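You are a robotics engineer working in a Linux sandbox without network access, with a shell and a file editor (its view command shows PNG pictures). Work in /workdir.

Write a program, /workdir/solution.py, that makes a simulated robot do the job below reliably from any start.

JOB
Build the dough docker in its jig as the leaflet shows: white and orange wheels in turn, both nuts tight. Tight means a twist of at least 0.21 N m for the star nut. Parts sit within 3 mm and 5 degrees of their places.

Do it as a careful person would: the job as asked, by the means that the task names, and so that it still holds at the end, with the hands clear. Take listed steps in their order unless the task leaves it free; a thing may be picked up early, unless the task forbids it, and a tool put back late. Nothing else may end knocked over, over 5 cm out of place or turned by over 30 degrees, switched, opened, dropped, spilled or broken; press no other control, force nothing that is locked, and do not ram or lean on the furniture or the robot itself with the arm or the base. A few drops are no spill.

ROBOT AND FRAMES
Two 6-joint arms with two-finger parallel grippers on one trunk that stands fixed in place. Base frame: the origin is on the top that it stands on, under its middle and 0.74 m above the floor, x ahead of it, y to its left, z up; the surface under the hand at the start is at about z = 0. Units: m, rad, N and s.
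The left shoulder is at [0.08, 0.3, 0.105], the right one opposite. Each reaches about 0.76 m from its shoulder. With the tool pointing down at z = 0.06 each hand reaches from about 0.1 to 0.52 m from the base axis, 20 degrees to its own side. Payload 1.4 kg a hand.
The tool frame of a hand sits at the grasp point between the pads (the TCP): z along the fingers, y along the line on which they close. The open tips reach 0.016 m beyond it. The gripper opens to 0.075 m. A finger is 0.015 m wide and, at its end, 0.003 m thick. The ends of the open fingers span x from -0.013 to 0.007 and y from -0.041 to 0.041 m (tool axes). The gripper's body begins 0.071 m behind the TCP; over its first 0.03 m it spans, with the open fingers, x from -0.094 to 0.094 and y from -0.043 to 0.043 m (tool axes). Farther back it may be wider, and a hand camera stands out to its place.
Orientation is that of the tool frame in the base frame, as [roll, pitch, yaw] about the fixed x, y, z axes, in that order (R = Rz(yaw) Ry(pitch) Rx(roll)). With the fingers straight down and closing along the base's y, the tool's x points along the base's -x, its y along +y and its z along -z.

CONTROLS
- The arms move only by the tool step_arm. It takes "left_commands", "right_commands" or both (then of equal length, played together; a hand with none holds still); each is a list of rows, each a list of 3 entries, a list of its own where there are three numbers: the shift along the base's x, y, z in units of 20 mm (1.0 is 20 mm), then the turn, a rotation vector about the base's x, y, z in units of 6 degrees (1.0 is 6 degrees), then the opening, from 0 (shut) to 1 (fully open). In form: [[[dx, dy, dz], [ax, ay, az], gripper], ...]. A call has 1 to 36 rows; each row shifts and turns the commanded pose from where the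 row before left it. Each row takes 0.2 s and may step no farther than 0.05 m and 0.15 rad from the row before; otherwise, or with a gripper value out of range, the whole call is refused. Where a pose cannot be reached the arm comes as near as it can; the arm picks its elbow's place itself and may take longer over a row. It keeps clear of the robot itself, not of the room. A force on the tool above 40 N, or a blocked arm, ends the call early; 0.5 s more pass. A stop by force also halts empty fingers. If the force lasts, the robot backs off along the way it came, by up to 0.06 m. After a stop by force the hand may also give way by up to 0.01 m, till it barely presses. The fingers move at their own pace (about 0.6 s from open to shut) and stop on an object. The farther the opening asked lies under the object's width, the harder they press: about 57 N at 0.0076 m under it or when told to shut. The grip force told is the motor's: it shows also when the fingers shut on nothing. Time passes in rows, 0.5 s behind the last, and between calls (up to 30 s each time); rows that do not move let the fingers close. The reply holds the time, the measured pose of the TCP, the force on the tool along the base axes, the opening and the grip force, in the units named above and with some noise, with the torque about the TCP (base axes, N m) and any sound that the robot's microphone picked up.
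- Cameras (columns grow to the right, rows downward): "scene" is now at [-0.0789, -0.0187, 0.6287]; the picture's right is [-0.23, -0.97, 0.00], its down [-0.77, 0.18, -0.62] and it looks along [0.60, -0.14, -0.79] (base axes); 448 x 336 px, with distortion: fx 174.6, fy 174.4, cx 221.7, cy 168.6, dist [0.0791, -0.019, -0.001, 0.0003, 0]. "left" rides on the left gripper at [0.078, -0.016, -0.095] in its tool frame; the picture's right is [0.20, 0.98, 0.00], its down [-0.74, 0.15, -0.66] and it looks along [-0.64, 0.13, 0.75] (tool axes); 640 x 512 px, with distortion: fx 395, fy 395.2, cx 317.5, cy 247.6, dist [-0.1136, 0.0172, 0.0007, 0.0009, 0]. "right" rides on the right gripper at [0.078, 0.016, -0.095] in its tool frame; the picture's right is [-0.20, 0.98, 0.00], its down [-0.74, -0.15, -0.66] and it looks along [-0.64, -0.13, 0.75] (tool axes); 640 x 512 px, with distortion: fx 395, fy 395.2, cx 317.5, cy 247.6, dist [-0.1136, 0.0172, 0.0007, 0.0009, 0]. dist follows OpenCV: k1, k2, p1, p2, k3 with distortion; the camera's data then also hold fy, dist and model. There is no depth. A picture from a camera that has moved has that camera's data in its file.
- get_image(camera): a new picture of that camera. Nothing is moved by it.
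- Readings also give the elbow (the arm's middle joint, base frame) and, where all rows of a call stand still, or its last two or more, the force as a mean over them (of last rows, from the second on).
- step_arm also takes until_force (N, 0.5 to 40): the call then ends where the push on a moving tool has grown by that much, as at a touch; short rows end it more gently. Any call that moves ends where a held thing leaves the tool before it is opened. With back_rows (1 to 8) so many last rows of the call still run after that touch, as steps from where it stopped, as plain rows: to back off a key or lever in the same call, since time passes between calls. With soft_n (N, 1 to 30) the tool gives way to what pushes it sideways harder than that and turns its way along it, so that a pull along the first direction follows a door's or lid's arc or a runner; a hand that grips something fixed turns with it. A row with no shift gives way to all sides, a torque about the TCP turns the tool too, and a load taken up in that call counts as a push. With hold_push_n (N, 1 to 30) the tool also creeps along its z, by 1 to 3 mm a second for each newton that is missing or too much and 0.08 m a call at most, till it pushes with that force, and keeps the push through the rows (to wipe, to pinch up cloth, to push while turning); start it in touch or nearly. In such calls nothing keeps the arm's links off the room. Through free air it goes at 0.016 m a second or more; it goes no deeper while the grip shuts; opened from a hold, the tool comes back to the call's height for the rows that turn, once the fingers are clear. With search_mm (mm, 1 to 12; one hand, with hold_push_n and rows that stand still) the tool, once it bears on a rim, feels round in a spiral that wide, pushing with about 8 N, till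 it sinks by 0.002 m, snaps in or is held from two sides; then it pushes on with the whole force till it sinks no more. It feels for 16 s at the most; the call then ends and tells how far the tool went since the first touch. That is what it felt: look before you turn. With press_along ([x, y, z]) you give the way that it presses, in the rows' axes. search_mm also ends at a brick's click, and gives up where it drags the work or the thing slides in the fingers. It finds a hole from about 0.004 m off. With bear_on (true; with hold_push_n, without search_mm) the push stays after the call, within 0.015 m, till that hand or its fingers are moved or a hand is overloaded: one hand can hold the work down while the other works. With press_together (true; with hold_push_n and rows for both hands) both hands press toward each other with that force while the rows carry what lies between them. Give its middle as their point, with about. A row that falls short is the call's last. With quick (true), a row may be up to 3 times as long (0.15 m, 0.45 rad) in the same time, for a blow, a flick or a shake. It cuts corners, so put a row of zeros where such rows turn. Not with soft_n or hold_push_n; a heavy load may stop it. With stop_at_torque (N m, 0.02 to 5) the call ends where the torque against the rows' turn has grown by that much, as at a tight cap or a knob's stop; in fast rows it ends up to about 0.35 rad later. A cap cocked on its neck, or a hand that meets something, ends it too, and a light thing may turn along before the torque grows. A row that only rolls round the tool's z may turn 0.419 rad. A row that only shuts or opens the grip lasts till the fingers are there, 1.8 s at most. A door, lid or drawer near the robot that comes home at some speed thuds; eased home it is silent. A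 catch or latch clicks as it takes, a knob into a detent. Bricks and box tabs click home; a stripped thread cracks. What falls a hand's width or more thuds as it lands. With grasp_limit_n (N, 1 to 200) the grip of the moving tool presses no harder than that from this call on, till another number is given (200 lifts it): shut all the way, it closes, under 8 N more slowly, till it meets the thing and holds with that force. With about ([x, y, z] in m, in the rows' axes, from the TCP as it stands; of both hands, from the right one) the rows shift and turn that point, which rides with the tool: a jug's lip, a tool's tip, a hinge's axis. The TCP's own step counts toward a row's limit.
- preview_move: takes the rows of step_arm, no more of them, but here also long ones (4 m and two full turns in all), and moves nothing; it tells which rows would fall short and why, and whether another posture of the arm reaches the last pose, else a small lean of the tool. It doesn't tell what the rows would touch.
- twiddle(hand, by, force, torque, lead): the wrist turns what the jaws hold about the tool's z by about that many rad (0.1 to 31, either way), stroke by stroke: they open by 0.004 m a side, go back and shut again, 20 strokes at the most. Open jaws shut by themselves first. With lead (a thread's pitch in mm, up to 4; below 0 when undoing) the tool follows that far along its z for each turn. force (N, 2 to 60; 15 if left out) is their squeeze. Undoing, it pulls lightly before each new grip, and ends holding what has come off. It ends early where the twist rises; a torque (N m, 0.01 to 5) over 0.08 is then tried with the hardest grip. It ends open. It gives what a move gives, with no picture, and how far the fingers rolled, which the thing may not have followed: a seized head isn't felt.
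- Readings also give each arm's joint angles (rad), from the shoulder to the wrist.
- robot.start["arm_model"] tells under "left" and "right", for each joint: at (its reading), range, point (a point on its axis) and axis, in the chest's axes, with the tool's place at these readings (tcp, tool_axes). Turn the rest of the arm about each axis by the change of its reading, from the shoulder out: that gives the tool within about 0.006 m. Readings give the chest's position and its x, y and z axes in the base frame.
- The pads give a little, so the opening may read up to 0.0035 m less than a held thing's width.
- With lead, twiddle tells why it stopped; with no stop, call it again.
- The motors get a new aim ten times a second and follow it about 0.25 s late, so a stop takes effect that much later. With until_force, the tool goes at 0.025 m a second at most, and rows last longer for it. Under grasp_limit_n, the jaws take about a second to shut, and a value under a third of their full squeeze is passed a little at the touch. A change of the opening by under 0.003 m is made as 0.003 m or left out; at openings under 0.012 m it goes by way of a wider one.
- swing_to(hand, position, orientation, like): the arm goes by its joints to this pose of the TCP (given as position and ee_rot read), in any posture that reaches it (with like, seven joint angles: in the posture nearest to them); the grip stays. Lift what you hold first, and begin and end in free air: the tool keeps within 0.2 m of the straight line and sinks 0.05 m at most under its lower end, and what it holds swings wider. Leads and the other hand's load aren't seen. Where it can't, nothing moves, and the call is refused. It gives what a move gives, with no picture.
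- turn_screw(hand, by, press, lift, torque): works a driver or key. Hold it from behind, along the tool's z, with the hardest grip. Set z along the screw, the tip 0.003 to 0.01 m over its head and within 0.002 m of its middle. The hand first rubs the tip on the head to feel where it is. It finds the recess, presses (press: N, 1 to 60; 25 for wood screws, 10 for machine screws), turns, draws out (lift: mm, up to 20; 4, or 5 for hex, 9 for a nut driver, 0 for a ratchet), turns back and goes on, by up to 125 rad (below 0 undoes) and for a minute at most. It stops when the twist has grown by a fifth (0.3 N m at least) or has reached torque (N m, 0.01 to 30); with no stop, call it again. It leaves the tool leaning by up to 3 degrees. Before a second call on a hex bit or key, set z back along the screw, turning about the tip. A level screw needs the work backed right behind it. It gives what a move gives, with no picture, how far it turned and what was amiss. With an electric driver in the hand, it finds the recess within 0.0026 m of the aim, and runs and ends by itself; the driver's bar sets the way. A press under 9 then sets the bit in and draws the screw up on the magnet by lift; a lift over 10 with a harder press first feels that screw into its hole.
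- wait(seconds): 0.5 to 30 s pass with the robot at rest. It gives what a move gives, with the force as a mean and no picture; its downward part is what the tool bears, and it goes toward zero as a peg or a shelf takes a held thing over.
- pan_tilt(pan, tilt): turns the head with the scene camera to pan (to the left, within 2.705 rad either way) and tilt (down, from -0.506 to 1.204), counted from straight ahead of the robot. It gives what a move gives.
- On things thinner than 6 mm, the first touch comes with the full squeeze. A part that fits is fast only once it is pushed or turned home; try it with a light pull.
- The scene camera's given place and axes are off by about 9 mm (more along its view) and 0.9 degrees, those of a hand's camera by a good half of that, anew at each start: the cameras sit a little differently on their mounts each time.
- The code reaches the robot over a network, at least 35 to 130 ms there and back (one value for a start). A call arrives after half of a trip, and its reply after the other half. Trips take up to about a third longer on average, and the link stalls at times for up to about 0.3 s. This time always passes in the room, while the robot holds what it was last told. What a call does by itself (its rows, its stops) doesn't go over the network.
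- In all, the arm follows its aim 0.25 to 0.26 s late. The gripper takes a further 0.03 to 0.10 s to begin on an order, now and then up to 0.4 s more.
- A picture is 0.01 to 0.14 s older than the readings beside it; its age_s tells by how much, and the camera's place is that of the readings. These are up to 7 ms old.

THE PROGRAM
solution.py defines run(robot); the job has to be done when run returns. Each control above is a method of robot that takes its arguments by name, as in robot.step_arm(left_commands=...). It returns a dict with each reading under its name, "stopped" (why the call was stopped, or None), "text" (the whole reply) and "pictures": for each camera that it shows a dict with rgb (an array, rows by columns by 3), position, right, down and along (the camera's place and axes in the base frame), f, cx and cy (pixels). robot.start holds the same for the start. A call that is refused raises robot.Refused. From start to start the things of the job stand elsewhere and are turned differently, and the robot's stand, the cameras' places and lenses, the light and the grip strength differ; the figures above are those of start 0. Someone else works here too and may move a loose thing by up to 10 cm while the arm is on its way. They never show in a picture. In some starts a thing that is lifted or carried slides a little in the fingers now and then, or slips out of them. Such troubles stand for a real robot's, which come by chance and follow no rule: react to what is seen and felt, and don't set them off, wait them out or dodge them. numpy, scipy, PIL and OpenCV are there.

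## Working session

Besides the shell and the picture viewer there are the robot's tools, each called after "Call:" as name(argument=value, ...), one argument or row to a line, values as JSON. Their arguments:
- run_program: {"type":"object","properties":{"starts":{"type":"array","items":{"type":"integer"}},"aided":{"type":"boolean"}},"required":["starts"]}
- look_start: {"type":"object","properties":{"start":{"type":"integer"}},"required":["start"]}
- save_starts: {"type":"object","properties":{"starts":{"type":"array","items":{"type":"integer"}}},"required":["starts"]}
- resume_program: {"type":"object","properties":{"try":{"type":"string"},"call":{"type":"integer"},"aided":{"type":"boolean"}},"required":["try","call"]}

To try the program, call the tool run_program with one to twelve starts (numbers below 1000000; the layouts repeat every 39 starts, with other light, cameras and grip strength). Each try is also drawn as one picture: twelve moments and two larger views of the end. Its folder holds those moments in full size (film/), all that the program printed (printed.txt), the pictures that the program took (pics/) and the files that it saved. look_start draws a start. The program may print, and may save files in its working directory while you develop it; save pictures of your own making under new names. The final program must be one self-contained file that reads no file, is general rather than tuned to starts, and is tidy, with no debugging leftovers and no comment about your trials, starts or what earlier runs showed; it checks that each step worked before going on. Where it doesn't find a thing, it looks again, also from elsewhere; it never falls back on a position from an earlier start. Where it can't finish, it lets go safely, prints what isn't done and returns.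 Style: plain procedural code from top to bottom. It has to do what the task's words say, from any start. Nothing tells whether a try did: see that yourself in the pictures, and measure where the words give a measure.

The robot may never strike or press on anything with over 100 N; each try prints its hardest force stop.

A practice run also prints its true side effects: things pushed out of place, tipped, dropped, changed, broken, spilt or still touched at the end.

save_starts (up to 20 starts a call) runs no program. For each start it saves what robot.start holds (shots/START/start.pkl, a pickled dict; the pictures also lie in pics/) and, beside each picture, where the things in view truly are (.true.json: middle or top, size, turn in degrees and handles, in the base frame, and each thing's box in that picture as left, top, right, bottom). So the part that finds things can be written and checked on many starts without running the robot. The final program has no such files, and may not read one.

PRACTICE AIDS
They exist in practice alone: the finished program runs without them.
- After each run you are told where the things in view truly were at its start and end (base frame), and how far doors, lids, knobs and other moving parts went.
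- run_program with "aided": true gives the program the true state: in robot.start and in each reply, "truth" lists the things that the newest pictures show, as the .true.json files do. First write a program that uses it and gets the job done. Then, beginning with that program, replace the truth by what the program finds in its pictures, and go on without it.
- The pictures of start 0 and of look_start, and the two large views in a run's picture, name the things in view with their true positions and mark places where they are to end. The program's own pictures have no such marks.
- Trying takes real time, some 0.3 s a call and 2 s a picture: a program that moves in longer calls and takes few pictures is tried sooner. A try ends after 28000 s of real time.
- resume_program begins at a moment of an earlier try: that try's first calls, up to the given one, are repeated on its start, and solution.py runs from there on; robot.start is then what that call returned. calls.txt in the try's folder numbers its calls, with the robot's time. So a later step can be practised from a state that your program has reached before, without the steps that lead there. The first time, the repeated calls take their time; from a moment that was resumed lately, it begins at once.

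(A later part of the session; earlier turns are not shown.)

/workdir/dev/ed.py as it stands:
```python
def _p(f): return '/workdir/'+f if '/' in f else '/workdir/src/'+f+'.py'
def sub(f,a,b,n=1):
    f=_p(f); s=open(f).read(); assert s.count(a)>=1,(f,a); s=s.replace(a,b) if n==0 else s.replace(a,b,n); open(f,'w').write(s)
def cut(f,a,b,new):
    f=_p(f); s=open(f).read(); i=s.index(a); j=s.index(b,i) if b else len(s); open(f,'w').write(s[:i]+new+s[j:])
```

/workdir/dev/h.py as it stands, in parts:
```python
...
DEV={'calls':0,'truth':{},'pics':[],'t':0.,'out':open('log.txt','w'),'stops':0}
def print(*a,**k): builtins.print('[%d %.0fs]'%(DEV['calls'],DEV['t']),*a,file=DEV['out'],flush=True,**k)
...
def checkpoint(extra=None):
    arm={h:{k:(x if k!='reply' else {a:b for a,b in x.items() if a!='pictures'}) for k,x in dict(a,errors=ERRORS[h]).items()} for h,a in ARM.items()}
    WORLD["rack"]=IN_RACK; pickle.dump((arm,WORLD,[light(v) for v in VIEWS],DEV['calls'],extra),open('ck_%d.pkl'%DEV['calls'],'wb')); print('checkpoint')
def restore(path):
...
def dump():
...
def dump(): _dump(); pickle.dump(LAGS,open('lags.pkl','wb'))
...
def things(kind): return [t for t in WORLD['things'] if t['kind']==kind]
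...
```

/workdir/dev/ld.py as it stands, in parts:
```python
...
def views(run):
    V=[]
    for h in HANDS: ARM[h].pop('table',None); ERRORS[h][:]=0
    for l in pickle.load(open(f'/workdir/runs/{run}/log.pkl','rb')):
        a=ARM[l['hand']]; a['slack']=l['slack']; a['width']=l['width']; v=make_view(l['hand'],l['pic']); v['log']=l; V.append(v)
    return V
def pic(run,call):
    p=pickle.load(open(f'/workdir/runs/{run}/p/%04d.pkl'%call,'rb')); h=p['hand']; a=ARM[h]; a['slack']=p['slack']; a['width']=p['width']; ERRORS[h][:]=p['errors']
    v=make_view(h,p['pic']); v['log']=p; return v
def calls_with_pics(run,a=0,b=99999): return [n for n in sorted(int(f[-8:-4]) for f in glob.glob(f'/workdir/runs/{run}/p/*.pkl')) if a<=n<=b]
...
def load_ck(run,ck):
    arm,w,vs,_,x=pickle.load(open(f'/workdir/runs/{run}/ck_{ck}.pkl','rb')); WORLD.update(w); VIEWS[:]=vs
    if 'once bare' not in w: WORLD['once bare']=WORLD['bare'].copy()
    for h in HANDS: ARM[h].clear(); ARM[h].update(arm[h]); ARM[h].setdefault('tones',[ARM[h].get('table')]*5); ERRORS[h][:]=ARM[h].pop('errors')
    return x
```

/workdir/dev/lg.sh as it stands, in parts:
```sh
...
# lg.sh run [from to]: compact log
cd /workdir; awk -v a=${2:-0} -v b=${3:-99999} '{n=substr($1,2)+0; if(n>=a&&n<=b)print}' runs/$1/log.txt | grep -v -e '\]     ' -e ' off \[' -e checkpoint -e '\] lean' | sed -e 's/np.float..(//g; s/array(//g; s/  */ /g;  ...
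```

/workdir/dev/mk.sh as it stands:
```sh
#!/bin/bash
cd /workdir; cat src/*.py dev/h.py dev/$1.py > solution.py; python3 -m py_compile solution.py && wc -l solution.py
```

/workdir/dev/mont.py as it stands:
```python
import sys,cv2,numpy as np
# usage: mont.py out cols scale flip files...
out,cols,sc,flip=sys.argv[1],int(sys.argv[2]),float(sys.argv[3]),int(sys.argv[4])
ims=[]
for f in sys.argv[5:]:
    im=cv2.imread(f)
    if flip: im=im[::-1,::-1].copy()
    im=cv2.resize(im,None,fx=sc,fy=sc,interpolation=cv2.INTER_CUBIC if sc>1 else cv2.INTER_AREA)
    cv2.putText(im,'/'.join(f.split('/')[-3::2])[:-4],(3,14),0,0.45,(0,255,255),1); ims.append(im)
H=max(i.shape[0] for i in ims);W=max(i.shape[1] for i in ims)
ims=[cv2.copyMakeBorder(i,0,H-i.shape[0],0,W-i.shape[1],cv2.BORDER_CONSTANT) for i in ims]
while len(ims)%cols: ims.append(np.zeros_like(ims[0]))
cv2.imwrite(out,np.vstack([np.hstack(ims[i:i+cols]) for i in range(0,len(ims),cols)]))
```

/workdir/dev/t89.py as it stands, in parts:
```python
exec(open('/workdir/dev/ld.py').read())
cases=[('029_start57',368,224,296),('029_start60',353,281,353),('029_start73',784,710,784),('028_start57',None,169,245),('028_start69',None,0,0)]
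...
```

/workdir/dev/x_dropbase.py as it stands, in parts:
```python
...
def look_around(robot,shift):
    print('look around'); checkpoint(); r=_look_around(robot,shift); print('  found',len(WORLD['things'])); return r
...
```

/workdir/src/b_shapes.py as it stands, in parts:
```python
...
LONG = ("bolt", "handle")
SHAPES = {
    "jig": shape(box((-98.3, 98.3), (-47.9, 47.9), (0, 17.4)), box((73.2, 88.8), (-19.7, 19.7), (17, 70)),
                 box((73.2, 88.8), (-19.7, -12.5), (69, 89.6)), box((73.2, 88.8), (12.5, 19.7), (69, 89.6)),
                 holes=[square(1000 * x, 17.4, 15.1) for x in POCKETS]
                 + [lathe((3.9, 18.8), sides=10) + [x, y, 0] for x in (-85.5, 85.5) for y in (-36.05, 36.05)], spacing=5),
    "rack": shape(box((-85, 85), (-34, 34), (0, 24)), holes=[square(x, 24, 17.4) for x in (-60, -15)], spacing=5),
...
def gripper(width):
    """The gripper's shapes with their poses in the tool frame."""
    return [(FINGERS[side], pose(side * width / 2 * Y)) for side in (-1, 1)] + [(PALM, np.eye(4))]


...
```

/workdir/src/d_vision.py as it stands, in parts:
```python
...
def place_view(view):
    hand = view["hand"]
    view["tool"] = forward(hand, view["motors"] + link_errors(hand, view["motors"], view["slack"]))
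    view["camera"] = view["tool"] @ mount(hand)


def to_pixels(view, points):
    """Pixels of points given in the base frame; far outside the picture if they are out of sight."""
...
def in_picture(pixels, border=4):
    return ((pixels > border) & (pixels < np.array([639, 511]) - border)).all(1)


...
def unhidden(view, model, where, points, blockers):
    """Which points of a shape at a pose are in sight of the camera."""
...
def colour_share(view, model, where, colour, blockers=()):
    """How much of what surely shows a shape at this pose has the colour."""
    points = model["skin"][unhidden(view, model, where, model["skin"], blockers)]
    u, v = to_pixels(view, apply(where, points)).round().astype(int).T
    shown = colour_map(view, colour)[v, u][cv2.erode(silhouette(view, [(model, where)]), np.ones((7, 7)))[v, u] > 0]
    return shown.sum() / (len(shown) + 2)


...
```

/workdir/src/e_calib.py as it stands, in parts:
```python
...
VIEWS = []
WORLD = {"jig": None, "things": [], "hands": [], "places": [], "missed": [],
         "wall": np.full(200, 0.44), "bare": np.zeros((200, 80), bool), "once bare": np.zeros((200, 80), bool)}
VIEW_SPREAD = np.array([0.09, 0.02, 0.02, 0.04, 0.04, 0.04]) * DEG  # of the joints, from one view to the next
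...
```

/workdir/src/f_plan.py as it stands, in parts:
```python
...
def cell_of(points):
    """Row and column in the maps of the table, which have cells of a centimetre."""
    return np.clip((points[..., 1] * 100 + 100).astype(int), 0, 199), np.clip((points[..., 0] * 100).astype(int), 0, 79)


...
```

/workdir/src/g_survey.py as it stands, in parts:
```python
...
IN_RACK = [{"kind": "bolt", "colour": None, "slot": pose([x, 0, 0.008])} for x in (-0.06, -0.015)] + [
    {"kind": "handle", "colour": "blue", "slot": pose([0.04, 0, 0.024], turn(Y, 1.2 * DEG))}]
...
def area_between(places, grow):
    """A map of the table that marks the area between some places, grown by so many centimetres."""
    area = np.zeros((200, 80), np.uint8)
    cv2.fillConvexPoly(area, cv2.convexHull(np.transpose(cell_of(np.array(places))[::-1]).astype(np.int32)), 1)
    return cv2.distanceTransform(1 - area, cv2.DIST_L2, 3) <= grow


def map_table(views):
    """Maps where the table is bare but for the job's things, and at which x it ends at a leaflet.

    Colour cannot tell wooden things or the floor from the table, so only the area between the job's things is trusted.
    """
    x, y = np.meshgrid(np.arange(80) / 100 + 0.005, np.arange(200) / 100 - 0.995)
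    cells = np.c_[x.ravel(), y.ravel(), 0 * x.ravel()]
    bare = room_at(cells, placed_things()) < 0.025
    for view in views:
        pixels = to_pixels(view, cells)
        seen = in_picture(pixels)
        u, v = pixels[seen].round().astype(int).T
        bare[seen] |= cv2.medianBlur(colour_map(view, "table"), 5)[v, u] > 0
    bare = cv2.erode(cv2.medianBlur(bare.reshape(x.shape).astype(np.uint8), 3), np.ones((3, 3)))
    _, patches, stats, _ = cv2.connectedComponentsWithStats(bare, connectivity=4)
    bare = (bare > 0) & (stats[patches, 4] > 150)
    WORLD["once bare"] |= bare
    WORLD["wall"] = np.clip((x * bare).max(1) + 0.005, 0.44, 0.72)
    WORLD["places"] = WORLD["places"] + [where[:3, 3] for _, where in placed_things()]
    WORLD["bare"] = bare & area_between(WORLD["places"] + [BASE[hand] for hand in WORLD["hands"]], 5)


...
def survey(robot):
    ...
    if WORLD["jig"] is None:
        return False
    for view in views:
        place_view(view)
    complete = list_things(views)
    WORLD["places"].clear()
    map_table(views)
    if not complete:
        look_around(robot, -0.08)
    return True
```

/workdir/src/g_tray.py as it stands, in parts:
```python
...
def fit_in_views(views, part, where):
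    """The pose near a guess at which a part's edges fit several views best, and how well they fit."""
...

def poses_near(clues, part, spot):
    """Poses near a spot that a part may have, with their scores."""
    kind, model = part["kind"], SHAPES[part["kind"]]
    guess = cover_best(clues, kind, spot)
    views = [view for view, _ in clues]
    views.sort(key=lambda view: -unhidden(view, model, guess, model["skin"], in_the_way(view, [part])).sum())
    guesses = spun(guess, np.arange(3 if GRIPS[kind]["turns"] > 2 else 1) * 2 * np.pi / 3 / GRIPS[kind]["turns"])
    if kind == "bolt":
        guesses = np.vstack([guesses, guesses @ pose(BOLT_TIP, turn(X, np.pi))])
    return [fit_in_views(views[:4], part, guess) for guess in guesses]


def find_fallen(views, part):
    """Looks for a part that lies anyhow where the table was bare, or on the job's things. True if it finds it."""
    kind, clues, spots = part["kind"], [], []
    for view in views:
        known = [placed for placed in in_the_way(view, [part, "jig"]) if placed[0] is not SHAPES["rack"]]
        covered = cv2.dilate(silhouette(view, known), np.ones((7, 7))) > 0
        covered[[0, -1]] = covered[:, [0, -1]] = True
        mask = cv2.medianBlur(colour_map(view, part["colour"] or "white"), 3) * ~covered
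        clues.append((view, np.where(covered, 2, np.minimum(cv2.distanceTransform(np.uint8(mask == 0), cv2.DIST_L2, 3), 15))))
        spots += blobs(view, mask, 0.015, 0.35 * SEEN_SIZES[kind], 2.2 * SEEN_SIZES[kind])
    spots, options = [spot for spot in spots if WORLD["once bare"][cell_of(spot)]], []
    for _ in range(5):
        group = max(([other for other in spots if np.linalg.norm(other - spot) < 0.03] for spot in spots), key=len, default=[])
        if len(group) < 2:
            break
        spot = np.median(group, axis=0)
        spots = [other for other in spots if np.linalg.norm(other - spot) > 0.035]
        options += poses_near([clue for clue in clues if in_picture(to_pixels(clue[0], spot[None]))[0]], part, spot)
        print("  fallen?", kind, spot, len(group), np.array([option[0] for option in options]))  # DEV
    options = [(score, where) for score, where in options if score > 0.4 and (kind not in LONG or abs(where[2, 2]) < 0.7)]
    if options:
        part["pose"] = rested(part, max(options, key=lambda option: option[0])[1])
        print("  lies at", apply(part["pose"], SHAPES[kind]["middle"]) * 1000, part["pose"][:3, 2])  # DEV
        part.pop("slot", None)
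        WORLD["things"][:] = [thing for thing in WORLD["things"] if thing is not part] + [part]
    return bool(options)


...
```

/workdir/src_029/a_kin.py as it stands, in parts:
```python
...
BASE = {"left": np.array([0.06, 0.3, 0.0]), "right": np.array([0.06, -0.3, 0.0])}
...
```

View /tmp/m.png

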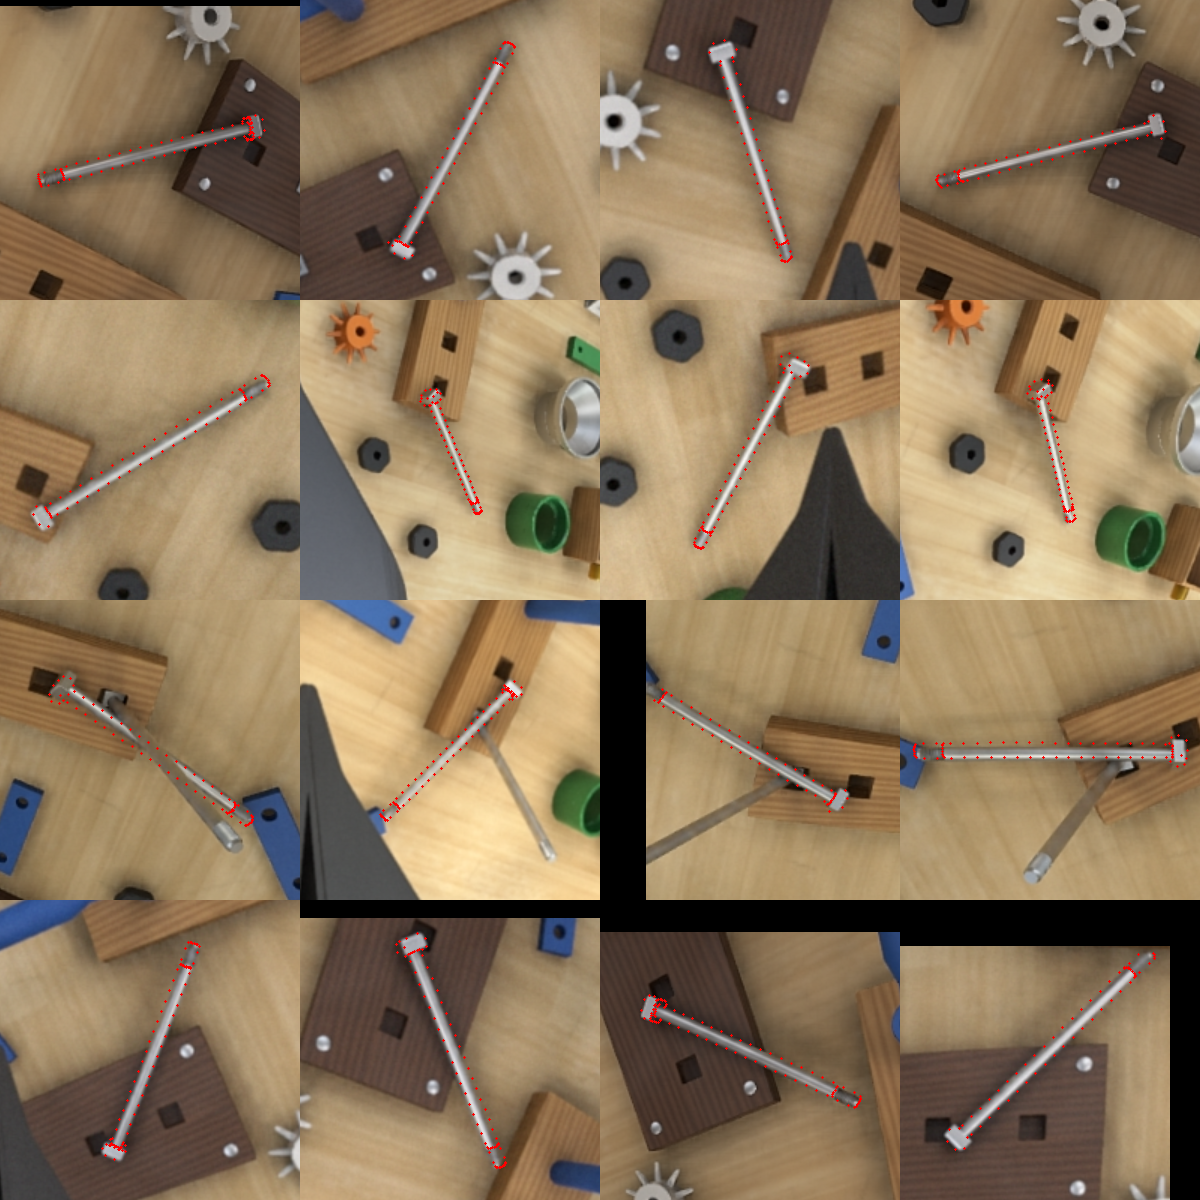

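```bash
cd /workdir; python3 dev/mont.py /tmp/m.png 4 0.42 0 runs/033_start1/v_0{186,471,553}.jpg runs/033_start18/v_0{356,396}.jpg runs/033_start10/v_0{338,377,453}.jpg runs/033_start26/v_0{538,618}.jpg runs/033_start2/v_0{193,202}.jpg
```

```text
(no output)
```

View /tmp/m.png

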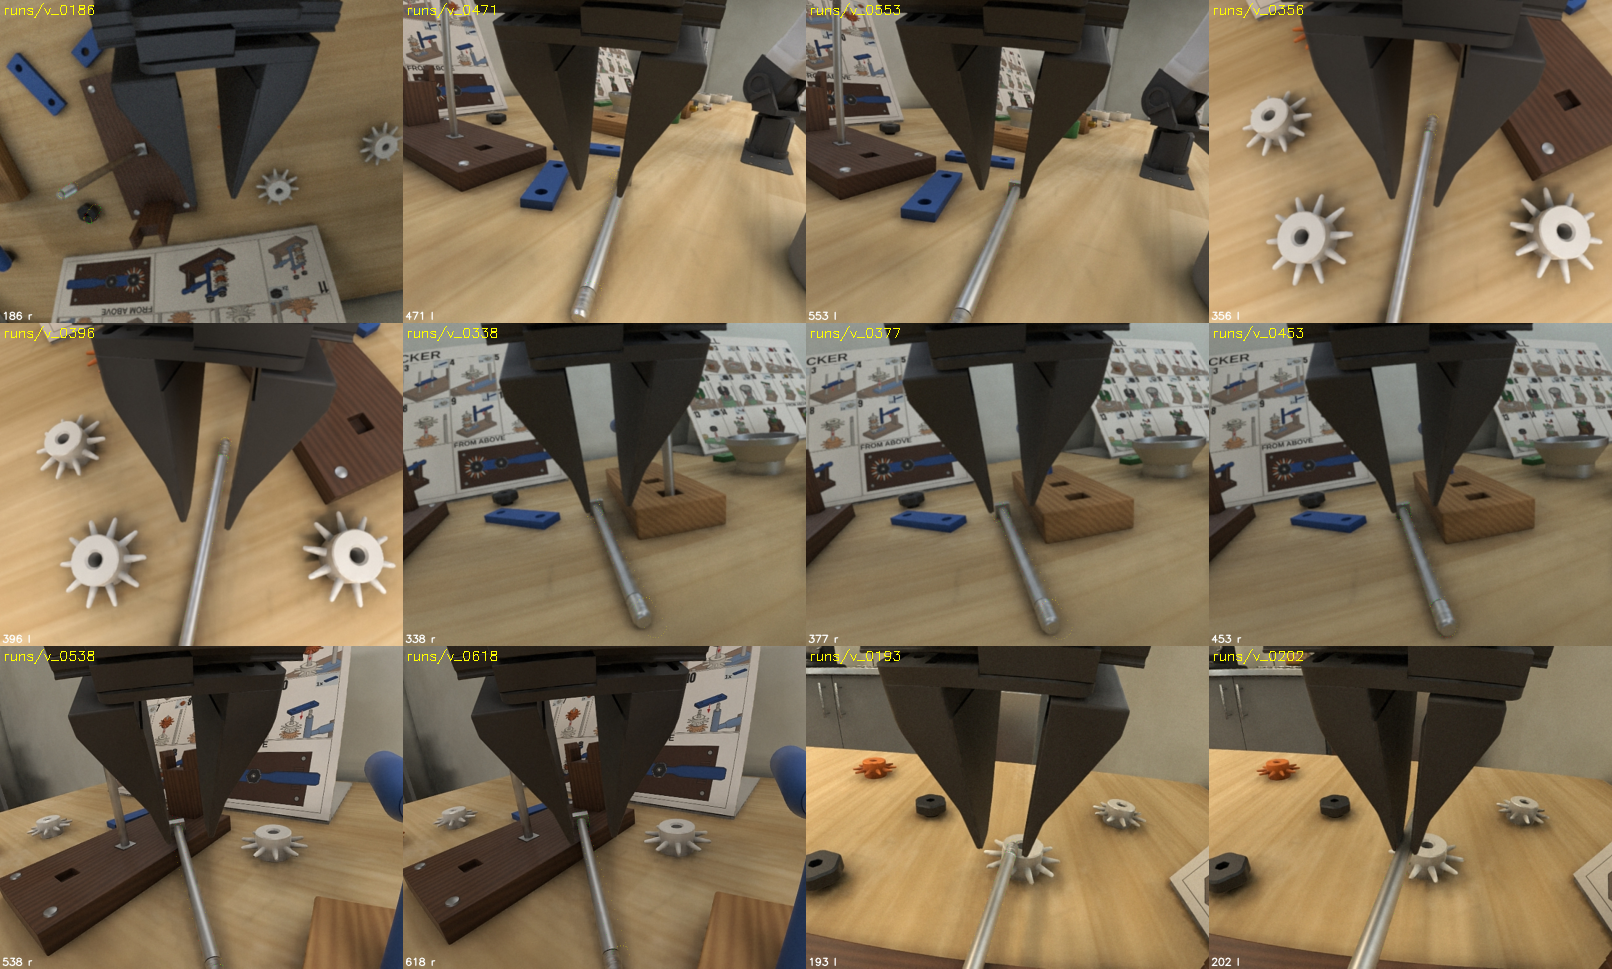

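```bash
cd /workdir; cat > /tmp/e4.py <<'EOF'
exec(open('/workdir/dev/ed.py').read())
sub('e_calib',''', "once bare": np.zeros((200, 80), bool)}''','}')
sub('e_calib','''"places": [], "missed": [],''','''"places": [], "missed": [], "first views": [],''')
sub('g_survey','''    WORLD["once bare"] |= bare
''','')
sub('g_survey','''        look_around(robot, -0.08)
''','''        look_around(robot, -0.08)
    WORLD["first views"] = views
''')
sub('g_tray','''    """Looks for a part that lies anyhow where the table was bare, or on the job's things. True if it finds it."""''','''    """Looks for a part that lies anyhow among the job's things. True if it finds it."""''')
sub('g_tray','''    spots, options = [spot for spot in spots if WORLD["once bare"][cell_of(spot)]], []
    for _ in range(5):''','''    area = area_between(WORLD["places"] + [BASE[hand] for hand in WORLD["hands"]], 10)
    spots, options = [spot for spot in spots if area[cell_of(spot)]], []
    for _ in range(6):''')
sub('g_tray','''        print("  fallen?", kind, spot, len(group), np.array([option[0] for option in options]))  # DEV
    options = [(score, where) for score, where in options if score > 0.4 and (kind not in LONG or abs(where[2, 2]) < 0.7)]
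''','''        print("  fallen?", kind, spot, len(group), round(options[-1][0], 2), [round(shown_share(some, part, options[-1][1]), 2) for some in (views, WORLD["first views"])])  # DEV
    options = [(score, where) for score, where in options if score > 0.4 and (kind not in LONG or abs(where[2, 2]) < 0.7)
               and shown_share(views, part, where) > 0.3 + shown_share(WORLD["first views"], part, where)]
''')
sub('g_tray','''        options += poses_near([clue for clue in clues if in_picture(to_pixels(clue[0], spot[None]))[0]], part, spot)
''','''        options.append(pose_near([clue for clue in clues if in_picture(to_pixels(clue[0], spot[None]))[0]], part, spot))
''')
sub('g_tray','''def poses_near(clues, part, spot):
    """Poses near a spot that a part may have, with their scores."""''','''def pose_near(clues, part, spot):
    """How well a part fits near a spot, and its pose there."""''')
sub('g_tray','''    return [fit_in_views(views[:4], part, guess) for guess in guesses]
''','''    return max((fit_in_views(views[:4], part, guess) for guess in guesses), key=lambda option: option[0])


def shown_share(views, part, where):
    """How much of a part at this pose has its colour, in the views that show most of it."""
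    model = SHAPES[part["kind"]]
    shares = []
    for view in views:
        place_view(view)
        blockers = [(shape, view["tool"] @ place) for shape, place in gripper(view["width"])]
        if unhidden(view, {"planes": np.array([[0, 0, 1, 1]]), "starts": [0]}, where, model["skin"], blockers).mean() > 0.7:
            shares.append(colour_share(view, model, where, part["colour"] or "white", blockers))
    return np.median(shares) if shares else 0
''')
sub('dev/ld.py',"    if 'once bare' not in w: WORLD['once bare']=WORLD['bare'].copy()\n",'')
sub('dev/h.py','''WORLD["rack"]=IN_RACK; pickle.dump((arm,WORLD,''','''pickle.dump((arm,dict(WORLD,**{'first views':[]}),''')
EOF
python3 /tmp/e4.py; python3 - <<'EOF'
exec(open('/workdir/dev/ed.py').read())
cut('g_tray','    shares = []\n','\n\ndef find_fallen','''    shares = []
    for view in views:
        fingers = [(solid, view["tool"] @ place) for solid, place in gripper(view["width"])]
        if unhidden(view, model, where, model["skin"], fingers).mean() > 0.25:
            shares.append(colour_share(view, model, where, part["colour"] or "white", fingers))
    return np.percentile(shares, 75) if shares else 0
''')
EOF
cat > dev/t94.py <<'EOF'
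exec(open('/workdir/dev/ld.py').read())
import re
for run in sys.argv[1:]:
    cks=sorted(int(f.split('_')[-1][:-4]) for f in glob.glob(f'runs/{run}/ck_*.pkl')); L=open(f'runs/{run}/log.txt').read()
    looks=[int(x) for x in re.findall(r'\[(\d+) \d+s\] look around',L)]; ends=[int(x) for x in re.findall(r'\[(\d+) \d+s\]   found',L)]
    load_ck(run,cks[0]); old=[v for v in (pic(run,c) for c in calls_with_pics(run,0,cks[0])) if v['width']<.02]
    for v in old: v['log']=None
    for a,b in list(zip(looks,ends))[1:5:2]:
        load_ck(run,a); WORLD['first views']=old
        for v in old: place_view(v)
        V=[pic(run,c) for c in calls_with_pics(run,a+1,b)]; T={tuple(t['centre']) for v in V for t in v['log']['truth'] or [] if t['name']=='long bolt' and t['tilt']>40}
        part=[t for t in WORLD['things'] if t['kind']=='bolt' and 'handled' in t and 'seat' not in t][0]; print(run,a,T); find_fallen(V,part)
EOF
(python3 dev/t94.py 033_start1 033_start2 033_start10 > /tmp/o1 2>&1 & python3 dev/t94.py 033_start18 033_start26 > /tmp/o2 2>&1; wait); cat /tmp/o1 /tmp/o2 | sed -e 's/np.float..(//g; s/  */ /g' | cut -c1-150
```

```text
033_start1 265 set()
 fallen? bolt [ 0.26 -0.4 0.02] 6 0.22 [0.67), 0.63)]
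 fallen? bolt [ 0.47 -0.45 0.02] 5 0.52 [0.74), 0.67)]
 fallen? bolt [ 0.23 -0.77 0.02] 5 0.44 [0.44), 0.49)]
 fallen? bolt [ 0.24 -0.89 0.02] 4 0.54 [0.88), 0.92)]
 fallen? bolt [ 0.39 -0.67 0.02] 4 0.41 [0.8), 0.8)]
 fallen? bolt [ 0.47 -0.51 0.02] 3 0.44 [0.66), 0.37)]
033_start1 475 {(0.162, 0.039, 0.006)}
 fallen? bolt [0.16 0.03 0.02] 8 0.6 [0.96), 0.0)]
 fallen? bolt [ 0.24 -0.89 0.02] 5 0.54 [0.55), 0.63)]
 fallen? bolt [ 0.47 -0.45 0.02] 4 0.36 [0.49), 0.66)]
 fallen? bolt [ 0.23 -0.77 0.02] 4 0.43 [0.0), 0.0)]
 fallen? bolt [ 0.39 -0.67 0.02] 4 0.49 [0.08), 0.04)]
 fallen? bolt [ 0.26 -0.4 0.01] 4 0.24 [0.2), 0.18)]
 lies at [154.53 37.92 8.52] [-0.35 0.94 -0.07]
033_start2 153 {(0.387, 0.483, 0.025)}
 fallen? bolt [0.38 0.47 0.02] 5 0.63 [0.86), 0.44)]
 lies at [381.03 491.19 28.27] [0.12 0.99 0.02]
033_start10 262 {(0.294, -0.274, 0.006)}
 fallen? bolt [ 0.31 -0.27 0.02] 12 0.55 [0.95), 0.0)]
 fallen? bolt [ 0.36 -0.27 0.02] 2 0.53 [0.88), 0.0)]
 fallen? bolt [ 0.02 -0.03 0.02] 2 0.15 [0.7), 0]
 lies at [ 300.27 -268.61 8.89] [-0.99 0.12 0.02]
033_start18 258 {(0.389, -0.001, 0.023)}
 fallen? bolt [0.37 0. 0.02] 10 0.78 [0.9), 0.0)]
 fallen? bolt [ 0.4 -0. 0.02] 2 0.8 [0.89), 0.0)]
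 lies at [383.15 -0.67 24.89] [ 1. -0.04 -0.04]
033_start18 468 {(0.284, 0.161, 0.006)}
 fallen? bolt [0.27 0.17 0.02] 11 0.49 [0.94), 0.0)]
 fallen? bolt [ 0.25 -0.89 0.02] 4 0.43 [0.71), 0.78)]
 fallen? bolt [ 0.41 -0.67 0.02] 4 0.41 [0.17), 0.16)]
 fallen? bolt [ 0.27 -0.4 0.02] 4 0.26 [0.57), 0.45)]
 fallen? bolt [ 0.24 -0.76 0.02] 3 0.61 [0.0), 0.0)]
 fallen? bolt [ 0.47 -0.52 0.01] 2 0.31 [0.85), 0.85)]
 lies at [277.86 162.61 6.2 ] [ 0.85 -0.53 -0.01]
033_start26 268 {(0.363, -0.053, 0.015)}
 fallen? bolt [ 0.37 -0.05 0.02] 11 0.56 [0.93), 0.0)]
 fallen? bolt [ 0.33 -0.09 0.02] 2 0.56 [0.93), 0.0)]
 fallen? bolt [ 0.02 -0.03 0.02] 2 0.08 [0, 0]
 lies at [365.27 -48.74 15.4 ] [-0.65 -0.75 -0.16]
033_start26 462 {(0.363, -0.053, 0.015)}
 fallen? bolt [ 0.36 -0.05 0.02] 9 0.58 [0.86), 0.0)]
 fallen? bolt [ 0.27 -0.4 0.02] 6 0.31 [0.1), 0.09)]
 fallen? bolt [ 0.26 -0.88 0.02] 5 0.54 [0.68), 0.86)]
 fallen? bolt [ 0.39 -0.41 0.02] 3 0.32 [0.65), 0.65)]
 fallen? bolt [ 0.25 -0.77 0.02] 2 0.54 [0.06), 0.05)]
 fallen? bolt [ 0.02 -0.03 0.01] 2 0.1 [0, 0]
 lies at [365.02 -49.15 16.11] [-0.65 -0.74 -0.17]
```

```bash
cd /workdir && wc -l src/*.py && cat src/l_run.py
```

```text
   134 src/a_kin.py
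   122 src/b_shapes.py
   207 src/c_motion.py
   259 src/d_vision.py
    83 src/e_calib.py
   163 src/f_plan.py
   245 src/g_survey.py
   113 src/g_tray.py
   218 src/h_grip.py
   209 src/i_take.py
   264 src/j_seat.py
    74 src/k_nut.py
   143 src/l_run.py
  2234 total


# ---------------------------------------------------------------- the job

AWKWARD = 15  # a flat part that costs more than this to take is first moved aside


def put_back(robot):
    """Sets down what the hands hold: a bolt on a free spot, all else where it came from. True if they are empty then."""
    for hand in filter(holding, HANDS):
        thing = ARM[hand]["held"]
        where = choose_spot(hand, thing, inverse(thing["in hand"])) if thing["kind"] == "bolt" else thing["pose"]
        if where is not None:
            put_down(robot, hand, where)
    return not any(map(holding, HANDS))


def tidy_up(robot):
    """Stands fallen bolts up, and sets flat parts that lie on other things on the table."""
    for thing in [thing for thing in WORLD["things"] if thing["kind"] != "handle" and "seat" not in thing and "slot" not in thing]:
        for _ in range(3):
            if not (fallen(thing) or thing["pose"][2, 3] > 0.004) or not put_back(robot) or not move_aside(robot, thing):
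                break
    put_back(robot)


def clear_way(robot):
    """Moves aside the parts that would be hard to take once the docker stands in the jig."""
    for kind, colour in KINDS:
        for thing in loose(kind, colour):
            if put_back(robot) and cost_beside_stack(thing) > AWKWARD:
                move_aside(robot, thing)
    put_back(robot)


def confirm(robot, hand, thing, seat, height):
    """Whether a part rests at a height over its seat. If it is not seen there, nor on the table, it looks once more."""
    thing["seat"] = seat
    if inspect(robot, hand, 4, thing, raised(seat, height)):
        return True
    del thing["seat"]
    if not look_around(robot, 0.0):
        WORLD["things"] = [other for other in WORLD["things"] if other is not thing] + [thing]
        thing["seat"] = seat
        if inspect(robot, hand, 8, thing, raised(seat, height)):
            return True
        del thing["seat"]
    return False


def fasten(robot, hand, nut, height):
    """Tightens a nut, trying again while it is seen on its bolt. One that has come off counts as loose."""
    for _ in range(3):
        if tighten(robot, nut, height):
            return True
        height = NUT_CATCHES / 2
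        if not confirm(robot, hand, nut, nut["seat"], height):
            break
    return False


def add_part(robot, step, attempt):
    """Takes a part, puts it in its seat and looks whether it is there."""
    kind, colour, seat = *step[:2], seat_of(step)
    for may_move in (True, False):
        options = [(*choose_grip(thing, seat, attempt), thing) for thing in loose(kind, colour)]
        cost, hand, hold, thing = min(options, key=lambda option: option[0], default=(np.inf, None, None, None))
        if not may_move or cost < 2 * AWKWARD or thing is None or "slot" in thing:
            break
        if not move_aside(robot, thing) and not put_back(robot):
            return False
    print("STEP", kind, colour, attempt, "cost %.1f" % cost, hand, hand and (azimuth_of(hold) // DEG, np.arcsin(np.linalg.norm(hold[:2, 2])) // DEG))  # DEV
    if not np.isfinite(cost):
        return False
    if take(robot, hand, thing, hold) or kind in LONG:
        for _ in range(3 if kind in LONG else 1):
            if holding(hand) and mount_part(robot, hand, seat):
                return confirm(robot, hand, thing, seat, NUT_CATCHES * (kind == "nut"))
    return False


def part_in(step):
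    """The part that sits where a step puts one, if there is one."""
    return next((thing for thing in seated(step[0]) if np.allclose(thing["seat"], seat_of(step))), None)


def do_step(robot, step):
    """Does one step of the leaflet. After a mishap it finds all things anew and tries again."""
    hand = min(WORLD["hands"], key=lambda hand: gap(pose(BASE[hand]), WORLD["jig"]))
    for attempt in range(6):
        checkpoint(STEPS.index(step))  # DEV
        height = NUT_CATCHES * (part_in(step) is None)
        if (part_in(step) or add_part(robot, step, attempt)) and (step[0] != "nut" or fasten(robot, hand, part_in(step), height)):
            return True
        if not put_back(robot):
            return False
        look_around(robot, 0.06 * (attempt % 3 - 1))
        if len(seated("bolt")) == 2:
            inspect(robot, hand, 5)
        tidy_up(robot)
    return False


def build(robot, steps):
    """Does steps in their order and strikes them off the list."""
    while steps and do_step(robot, steps[0]):
        steps.pop(0)


def withdraw(robot):
    """Sets down what a hand still holds, as low as it gets, and takes the hands clear."""
    put_back(robot)
    for hand in WORLD["hands"]:
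        if holding(hand):
            path = straight_line(hand, raised(tool_pose(hand), -tool_pose(hand)[2, 3]), 0.004)
            path = path[np.cumprod(joint_margin(hand, path) > 0) > 0]
            room = rooms(hand, np.vstack([joints(hand), path]), ARM[hand]["width"], load=load_of(hand), floor=0).min(0)
            follow(robot, hand, np.vstack([joints(hand), path[np.cumprod(room[1:] > 0) > 0]]))
            let_go(robot, hand, ARM[hand]["held"], held_pose(hand), LOW_THINGS)
        park(robot, hand)


def run(robot):
    # The first nut is twisted once more at the end, as the second one may have eased it.
    steps = STEPS + STEPS[-2:-1]
    try:
        if survey(robot):
            vs_truth(); show_cal()  # DEV
            clear_way(robot)
            build(robot, steps)
        else:
            print("The jig was not found.")
    except robot.Refused as refusal:
        print("The robot refused a move:", refusal)
    try:
        withdraw(robot)
    except robot.Refused as refusal:
        print("The robot refused to take its hands clear:", refusal)
    if steps:
        print("Not done:", ", ".join(f"{colour or 'long'} {kind}" for kind, colour, _, _ in steps))
    else:
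        print("The docker is built and both nuts are tight.")
    say("left", len(steps))  # DEV
```

```bash
cd /workdir && cat src/i_take.py
```

```text
# ---------------------------------------------------------------- taking parts

def fit_thread(view, bolt, radius):
    """A standing bolt's pose, from the bright thread at its tip. Of two likely ones it takes the nearer."""
    model, blockers = SHAPES["thread"], in_the_way(view, [bolt])
    spread = np.diag([0.0004, 0.0004, 0.0007, radius / 0.15, radius / 0.15, 0.001])
    starts = [search(view, model, bolt["pose"], reach, [0], None, blockers) for reach in (0.003, radius)]
    fits = [refine(view, model, start, bolt["pose"], spread, blockers, 2.5) for start in starts if start is not None]
    return max([fit for fit in fits if fit and fit["score"] > 0.5], default=None,
               key=lambda fit: fit["score"] - 0.12 / radius * np.linalg.norm(tip_of(fit) - tip_of(bolt)))


def locate(view, thing, radius=0.012):
    """Finds a loose thing anew, near its known place."""
    kind, where, blockers = thing["kind"], thing["pose"], in_the_way(view, [thing])
    if kind == "bolt" and not fallen(thing):
        fit = fit_thread(view, thing, radius)
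    elif kind == "handle" and not fallen(thing):
        fit = fit_near(view, kind, "blue", where, radius, [0], np.diag([0.02, 0.02, 0.0015, 0.01, 0.01, 0.005]), blockers)
    elif kind in LONG:
        spread = effect_of_nudge(where, pose(apply(where, SHAPES[kind]["middle"]))) * [0.003, 0.003, 0.001, 0.01, 0.01, 0.03]
        fit = fit_near(view, kind, thing["colour"] or "white", where, 0.004, np.arange(-2, 3) * DEG, spread, blockers)
    else:
        fit = fit_near(view, kind, thing["colour"], where, radius, np.arange(-12, 13, 4) * DEG, standing(0.0015, 0.008), blockers)
    print("located", kind, fit and (round(float(fit["score"]), 2), mm(thing["pose"], fit["pose"])))  # DEV
    if fit:
        thing["pose"] = fit["pose"]
    else:
        WORLD["missed"].append(thing["pose"][:3, 3])
    return fit is not None


def upright(thing, height):
    """A thing's pose, set level without moving the point at this height on its axis. A fallen one stays as it is."""
    point = apply(thing["pose"], height * Z)
    return thing["pose"] if fallen(thing) else pose(point - height * Z, turn(Z, heading(thing["pose"])))


def holding(hand):
    """Whether the jaws still have their part."""
    arm = ARM[hand]
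    if arm["held"] is not None and arm["width"] < 0.5 * GRIPS[arm["held"]["kind"]]["width"]:
        print("The", arm["held"]["kind"], "has slipped out of the fingers.")
        arm["held"] = None
    return arm["held"] is not None


def held_pose(hand):
    return tool_pose(hand) @ ARM[hand]["held"]["in hand"]


def carrying(hand, where):
    """The tool pose that has the held part at this pose."""
    return where @ inverse(ARM[hand]["held"]["in hand"])


def bolt_slide(view, in_hand):
    """How far a held bolt has slid along its axis, by the dark ring at which its thread begins; None if that is not seen."""
    where = view["tool"] @ in_hand
    heights = np.arange(min(apply(inverse(in_hand), TIP)[2], THREAD_START - 0.012), 0.147, 0.00025)
    eye = apply(inverse(where), view["camera"][:3, 3])
    around = np.arctan2(eye[1], eye[0]) + np.linspace(-0.5, 0.5, 9)
    skin = heights[:, None, None] * Z + 0.004 * np.c_[np.cos(around), np.sin(around), 0 * around]
    pixels = to_pixels(view, apply(where, skin.reshape(-1, 3))).reshape(len(heights), -1, 2).astype(np.float32)
    tones = cv2.remap(tones_of(view), pixels, None, cv2.INTER_LINEAR)[..., 2]
    rough = np.abs(tones[4:] - tones[:-4]).mean(1)
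    starts = [i for i in range(16, len(rough)) if rough[i] > 0.1 > rough[i - 16:i].max()]
    return THREAD_START - heights[starts[0] + rough[starts[0]:starts[0] + 7].argmax() + 2] if starts else None


def locate_in_hand(view):
    """Finds how the held part lies between the fingers: as it was gripped or, if that fits far worse, slid or swung."""
    if not holding(view["hand"]):
        return False
    thing = ARM[view["hand"]]["held"]
    slid = bolt_slide(view, thing["in hand"]) if thing["kind"] == "bolt" and thing["in hand"][2, 2] < -0.8 else None
    print("  ring", slid and round(slid * 1000, 1)) if thing["kind"] == "bolt" else None  # DEV
    if slid is not None and abs(slid) > 0.0015:
        for key in ("in hand", "as gripped"):
            thing[key] = thing[key] @ pose(-slid * Z)
    model, gripped = SHAPES[thing["kind"]], view["tool"] @ thing["as gripped"]
    blockers = in_the_way(view, [thing, "jig"] + loose("rack", "wood"))
    pads = inverse(thing["as gripped"]) @ pose(TIP)
    shift, spin = {"bolt": (0.0008, 0.05), "handle": (0.001, 0.005), "side arm": (0.001, 0.03)}.get(thing["kind"], (0.002, 0.1))

    def fitted(start, expected, shift, swing):
        spread = np.c_[effect_of_nudge(np.eye(4), pads) * [shift, 0.0006, shift, 0.012, swing, 0.012], spin * np.eye(6)[5]]
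        fit = None if start is None else refine(view, model, start, expected, spread, blockers, 5, 0.3)
        return (fit["score"], fit["pose"]) if fit else (0, None)

    score, where = fitted(view["tool"] @ thing["in hand"], gripped, shift, 0.015)
    if score < 0.66:
        slips = np.arange(0, 0.006 + 0.5 * model["half"][2], 0.0035) if slid is None else [0]
        guesses = [raised(gripped @ pads @ pose(rotation=turn(Y, swing * DEG)) @ inverse(pads), -slip)
                   for swing in range(-18, 19, 6) for slip in slips]
        yaws = np.array([-1, 0, 1]) * spin if slid is None else np.arange(-45, 45, 7.5) * DEG
        other = max((fitted(search(view, model, guess, 0.008, yaws, thing["colour"], blockers), guess, 0.004, 0.1)
                     for guess in guesses), key=lambda fit: fit[0])
        print("  wide %.2f %.2f" % (score, other[0]), other[1] is not None and mm(gripped, other[1]))  # DEV
        if other[0] > score + 0.15:
            score, where = other
            thing["as gripped"] = inverse(view["tool"]) @ where
    print("in hand %.2f %.2f" % (score, score), where is not None and mm(gripped, where))  # DEV
    if score > 0.4:
        thing["in hand"] = inverse(view["tool"]) @ where
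    return score > 0.4


def squared(in_hand, kind, height):
    """A part's pose in the hand once the shutting jaws have centred it and turned its flats to them."""
    if kind in ("side arm", "nut"):
        period = 2 * np.pi / GRIPS[kind]["turns"]
        askew = np.arctan2(in_hand[1, 1], in_hand[1, 0]) - np.pi / 2 - GRIPS[kind]["azimuths"][0] * DEG
        in_hand = spun(in_hand, (askew + period / 2) % period - period / 2)
    return pose(-apply(in_hand, height * Z)[1] * Y) @ in_hand


def lift_height(thing):
    """How far a thing goes straight up or down at its place on the table or in the rack."""
    return {"bolt": 0.03, "handle": 0.06}.get(thing["kind"], 0.025)


def take(robot, hand, thing, hold):
    """Picks a thing up with the hand at this pose on it. False if it is not there or does not come along."""
    kind, arm, height = thing["kind"], ARM[hand], apply(hold, TIP)[2]
    set_grip(robot, hand, opening(kind, hold))
    thing["handled"] = True
    goal = upright(thing, height) @ hold
    for _ in range(3):
        expected, hover = goal, hover_height(thing, goal)
        if not travel(robot, hand, backward(hand, raised(goal, hover))) or not locate(look(robot, hand), thing):
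            return False
        goal = upright(thing, height) @ hold
        if np.linalg.norm(goal[:3, 3] - expected[:3, 3]) < 0.005:
            break
    there = slide(robot, hand, raised(goal, hover - 0.004), free=True) and slide(robot, hand, raised(goal, 0.002), free=True)
    if there:
        settle(robot, hand, goal, TIP, (1.2, 1.2, 0.7), 4)
        there = np.linalg.norm(apply(tool_pose(hand), TIP) - apply(goal, TIP)) < 0.004
    print("at grip", mm(goal, tool_pose(hand)))  # DEV
    if not there or abs(set_grip(robot, hand, 0) + 0.001 - GRIPS[kind]["width"]) > 0.004:
        set_grip(robot, hand, opening(kind, hold))
        lift(robot, hand, hover)
        return False
    thing["in hand"] = thing["as gripped"] = squared(inverse(tool_pose(hand)) @ thing["pose"], kind, height)
    arm["held"] = thing
    for _ in range(3):
        short = thing["pose"][2, 3] + lift_height(thing) - held_pose(hand)[2, 3]
        if short > 0.006:
            lift(robot, hand, short)
            if not locate_in_hand(look(robot, hand)):
                return False
    return True


def let_go(robot, hand, thing, where, top=0.0):
    """Opens the jaws and lifts them over the part, which is then at this pose, and over the height `top`."""
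    set_grip(robot, hand, opening(thing["kind"], inverse(thing["in hand"])))
    ARM[hand]["held"], thing["pose"] = None, where
    tool = tool_pose(hand)
    lift(robot, hand, max(hover_height(thing, tool), top + 0.016 - apply(tool, TIP)[2], 0.001))


def put_down(robot, hand, where):
    """Sets the held part on the table or, if it is the handle, back on its peg."""
    thing = ARM[hand]["held"]
    if not travel(robot, hand, backward(hand, carrying(hand, raised(where, lift_height(thing))))):
        return False
    locate_in_hand(look(robot, hand))
    if not holding(hand):
        return False
    if thing["kind"] == "bolt":
        thing.pop("slot", None)
    slide(robot, hand, carrying(hand, raised(where, 0.006)), 0.005, free=True)
    slide(robot, hand, carrying(hand, raised(where, -0.003 if thing["kind"] == "bolt" else -0.001)), 0.003)
    let_go(robot, hand, thing, where)
    return True


def drag_out(robot, thing):
    """Drags a flat part that the fingers cannot get round a little way over the table."""
    cost, hand, tool, shift = choose_drag(thing)
    print("drag", thing["kind"], cost, hand, shift, hand and (azimuth_of(tool) / DEG, np.arcsin(tool[2, 0]) / -DEG))  # DEV
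    if not np.isfinite(cost):
        return False
    set_grip(robot, hand, 0)
    expected = thing["pose"][:3, 3]
    if not travel(robot, hand, backward(hand, raised(tool, 0.025))) or not locate(look(robot, hand), thing):
        return False
    tool = pose(thing["pose"][:3, 3] - expected) @ tool
    slide(robot, hand, raised(tool, 0.004), 0.005, free=True)
    if settle(robot, hand, raised(tool, 0.003), TIP, (1, 1, 1), 4) and press(robot, hand, tool, TIP, -2.5 * Z):
        press(robot, hand, pose(shift) @ tool, TIP, 1.5 * shift / np.linalg.norm(shift) - 2.5 * Z)
    lift(robot, hand, 0.025)
    thing["pose"] = pose(shift / 2) @ thing["pose"]
    return locate(look(robot, hand), thing, 0.025)


def move_aside(robot, thing):
    """Moves a part that lies awkwardly to a spot where it can be taken well."""
    for may_drag in [True] * 3 * (thing["kind"] not in LONG) + [False]:
        cost, hand, hold = choose_any_grip(thing)
        if np.isfinite(cost) or not (may_drag and drag_out(robot, thing)):
            break
    spot = choose_spot(hand, thing, hold) if np.isfinite(cost) else None
    print("move aside", thing["kind"], thing["pose"][:2, 3], cost, hand, spot is not None and spot[:2, 3])  # DEV
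    return spot is not None and take(robot, hand, thing, hold) and put_down(robot, hand, spot)
```

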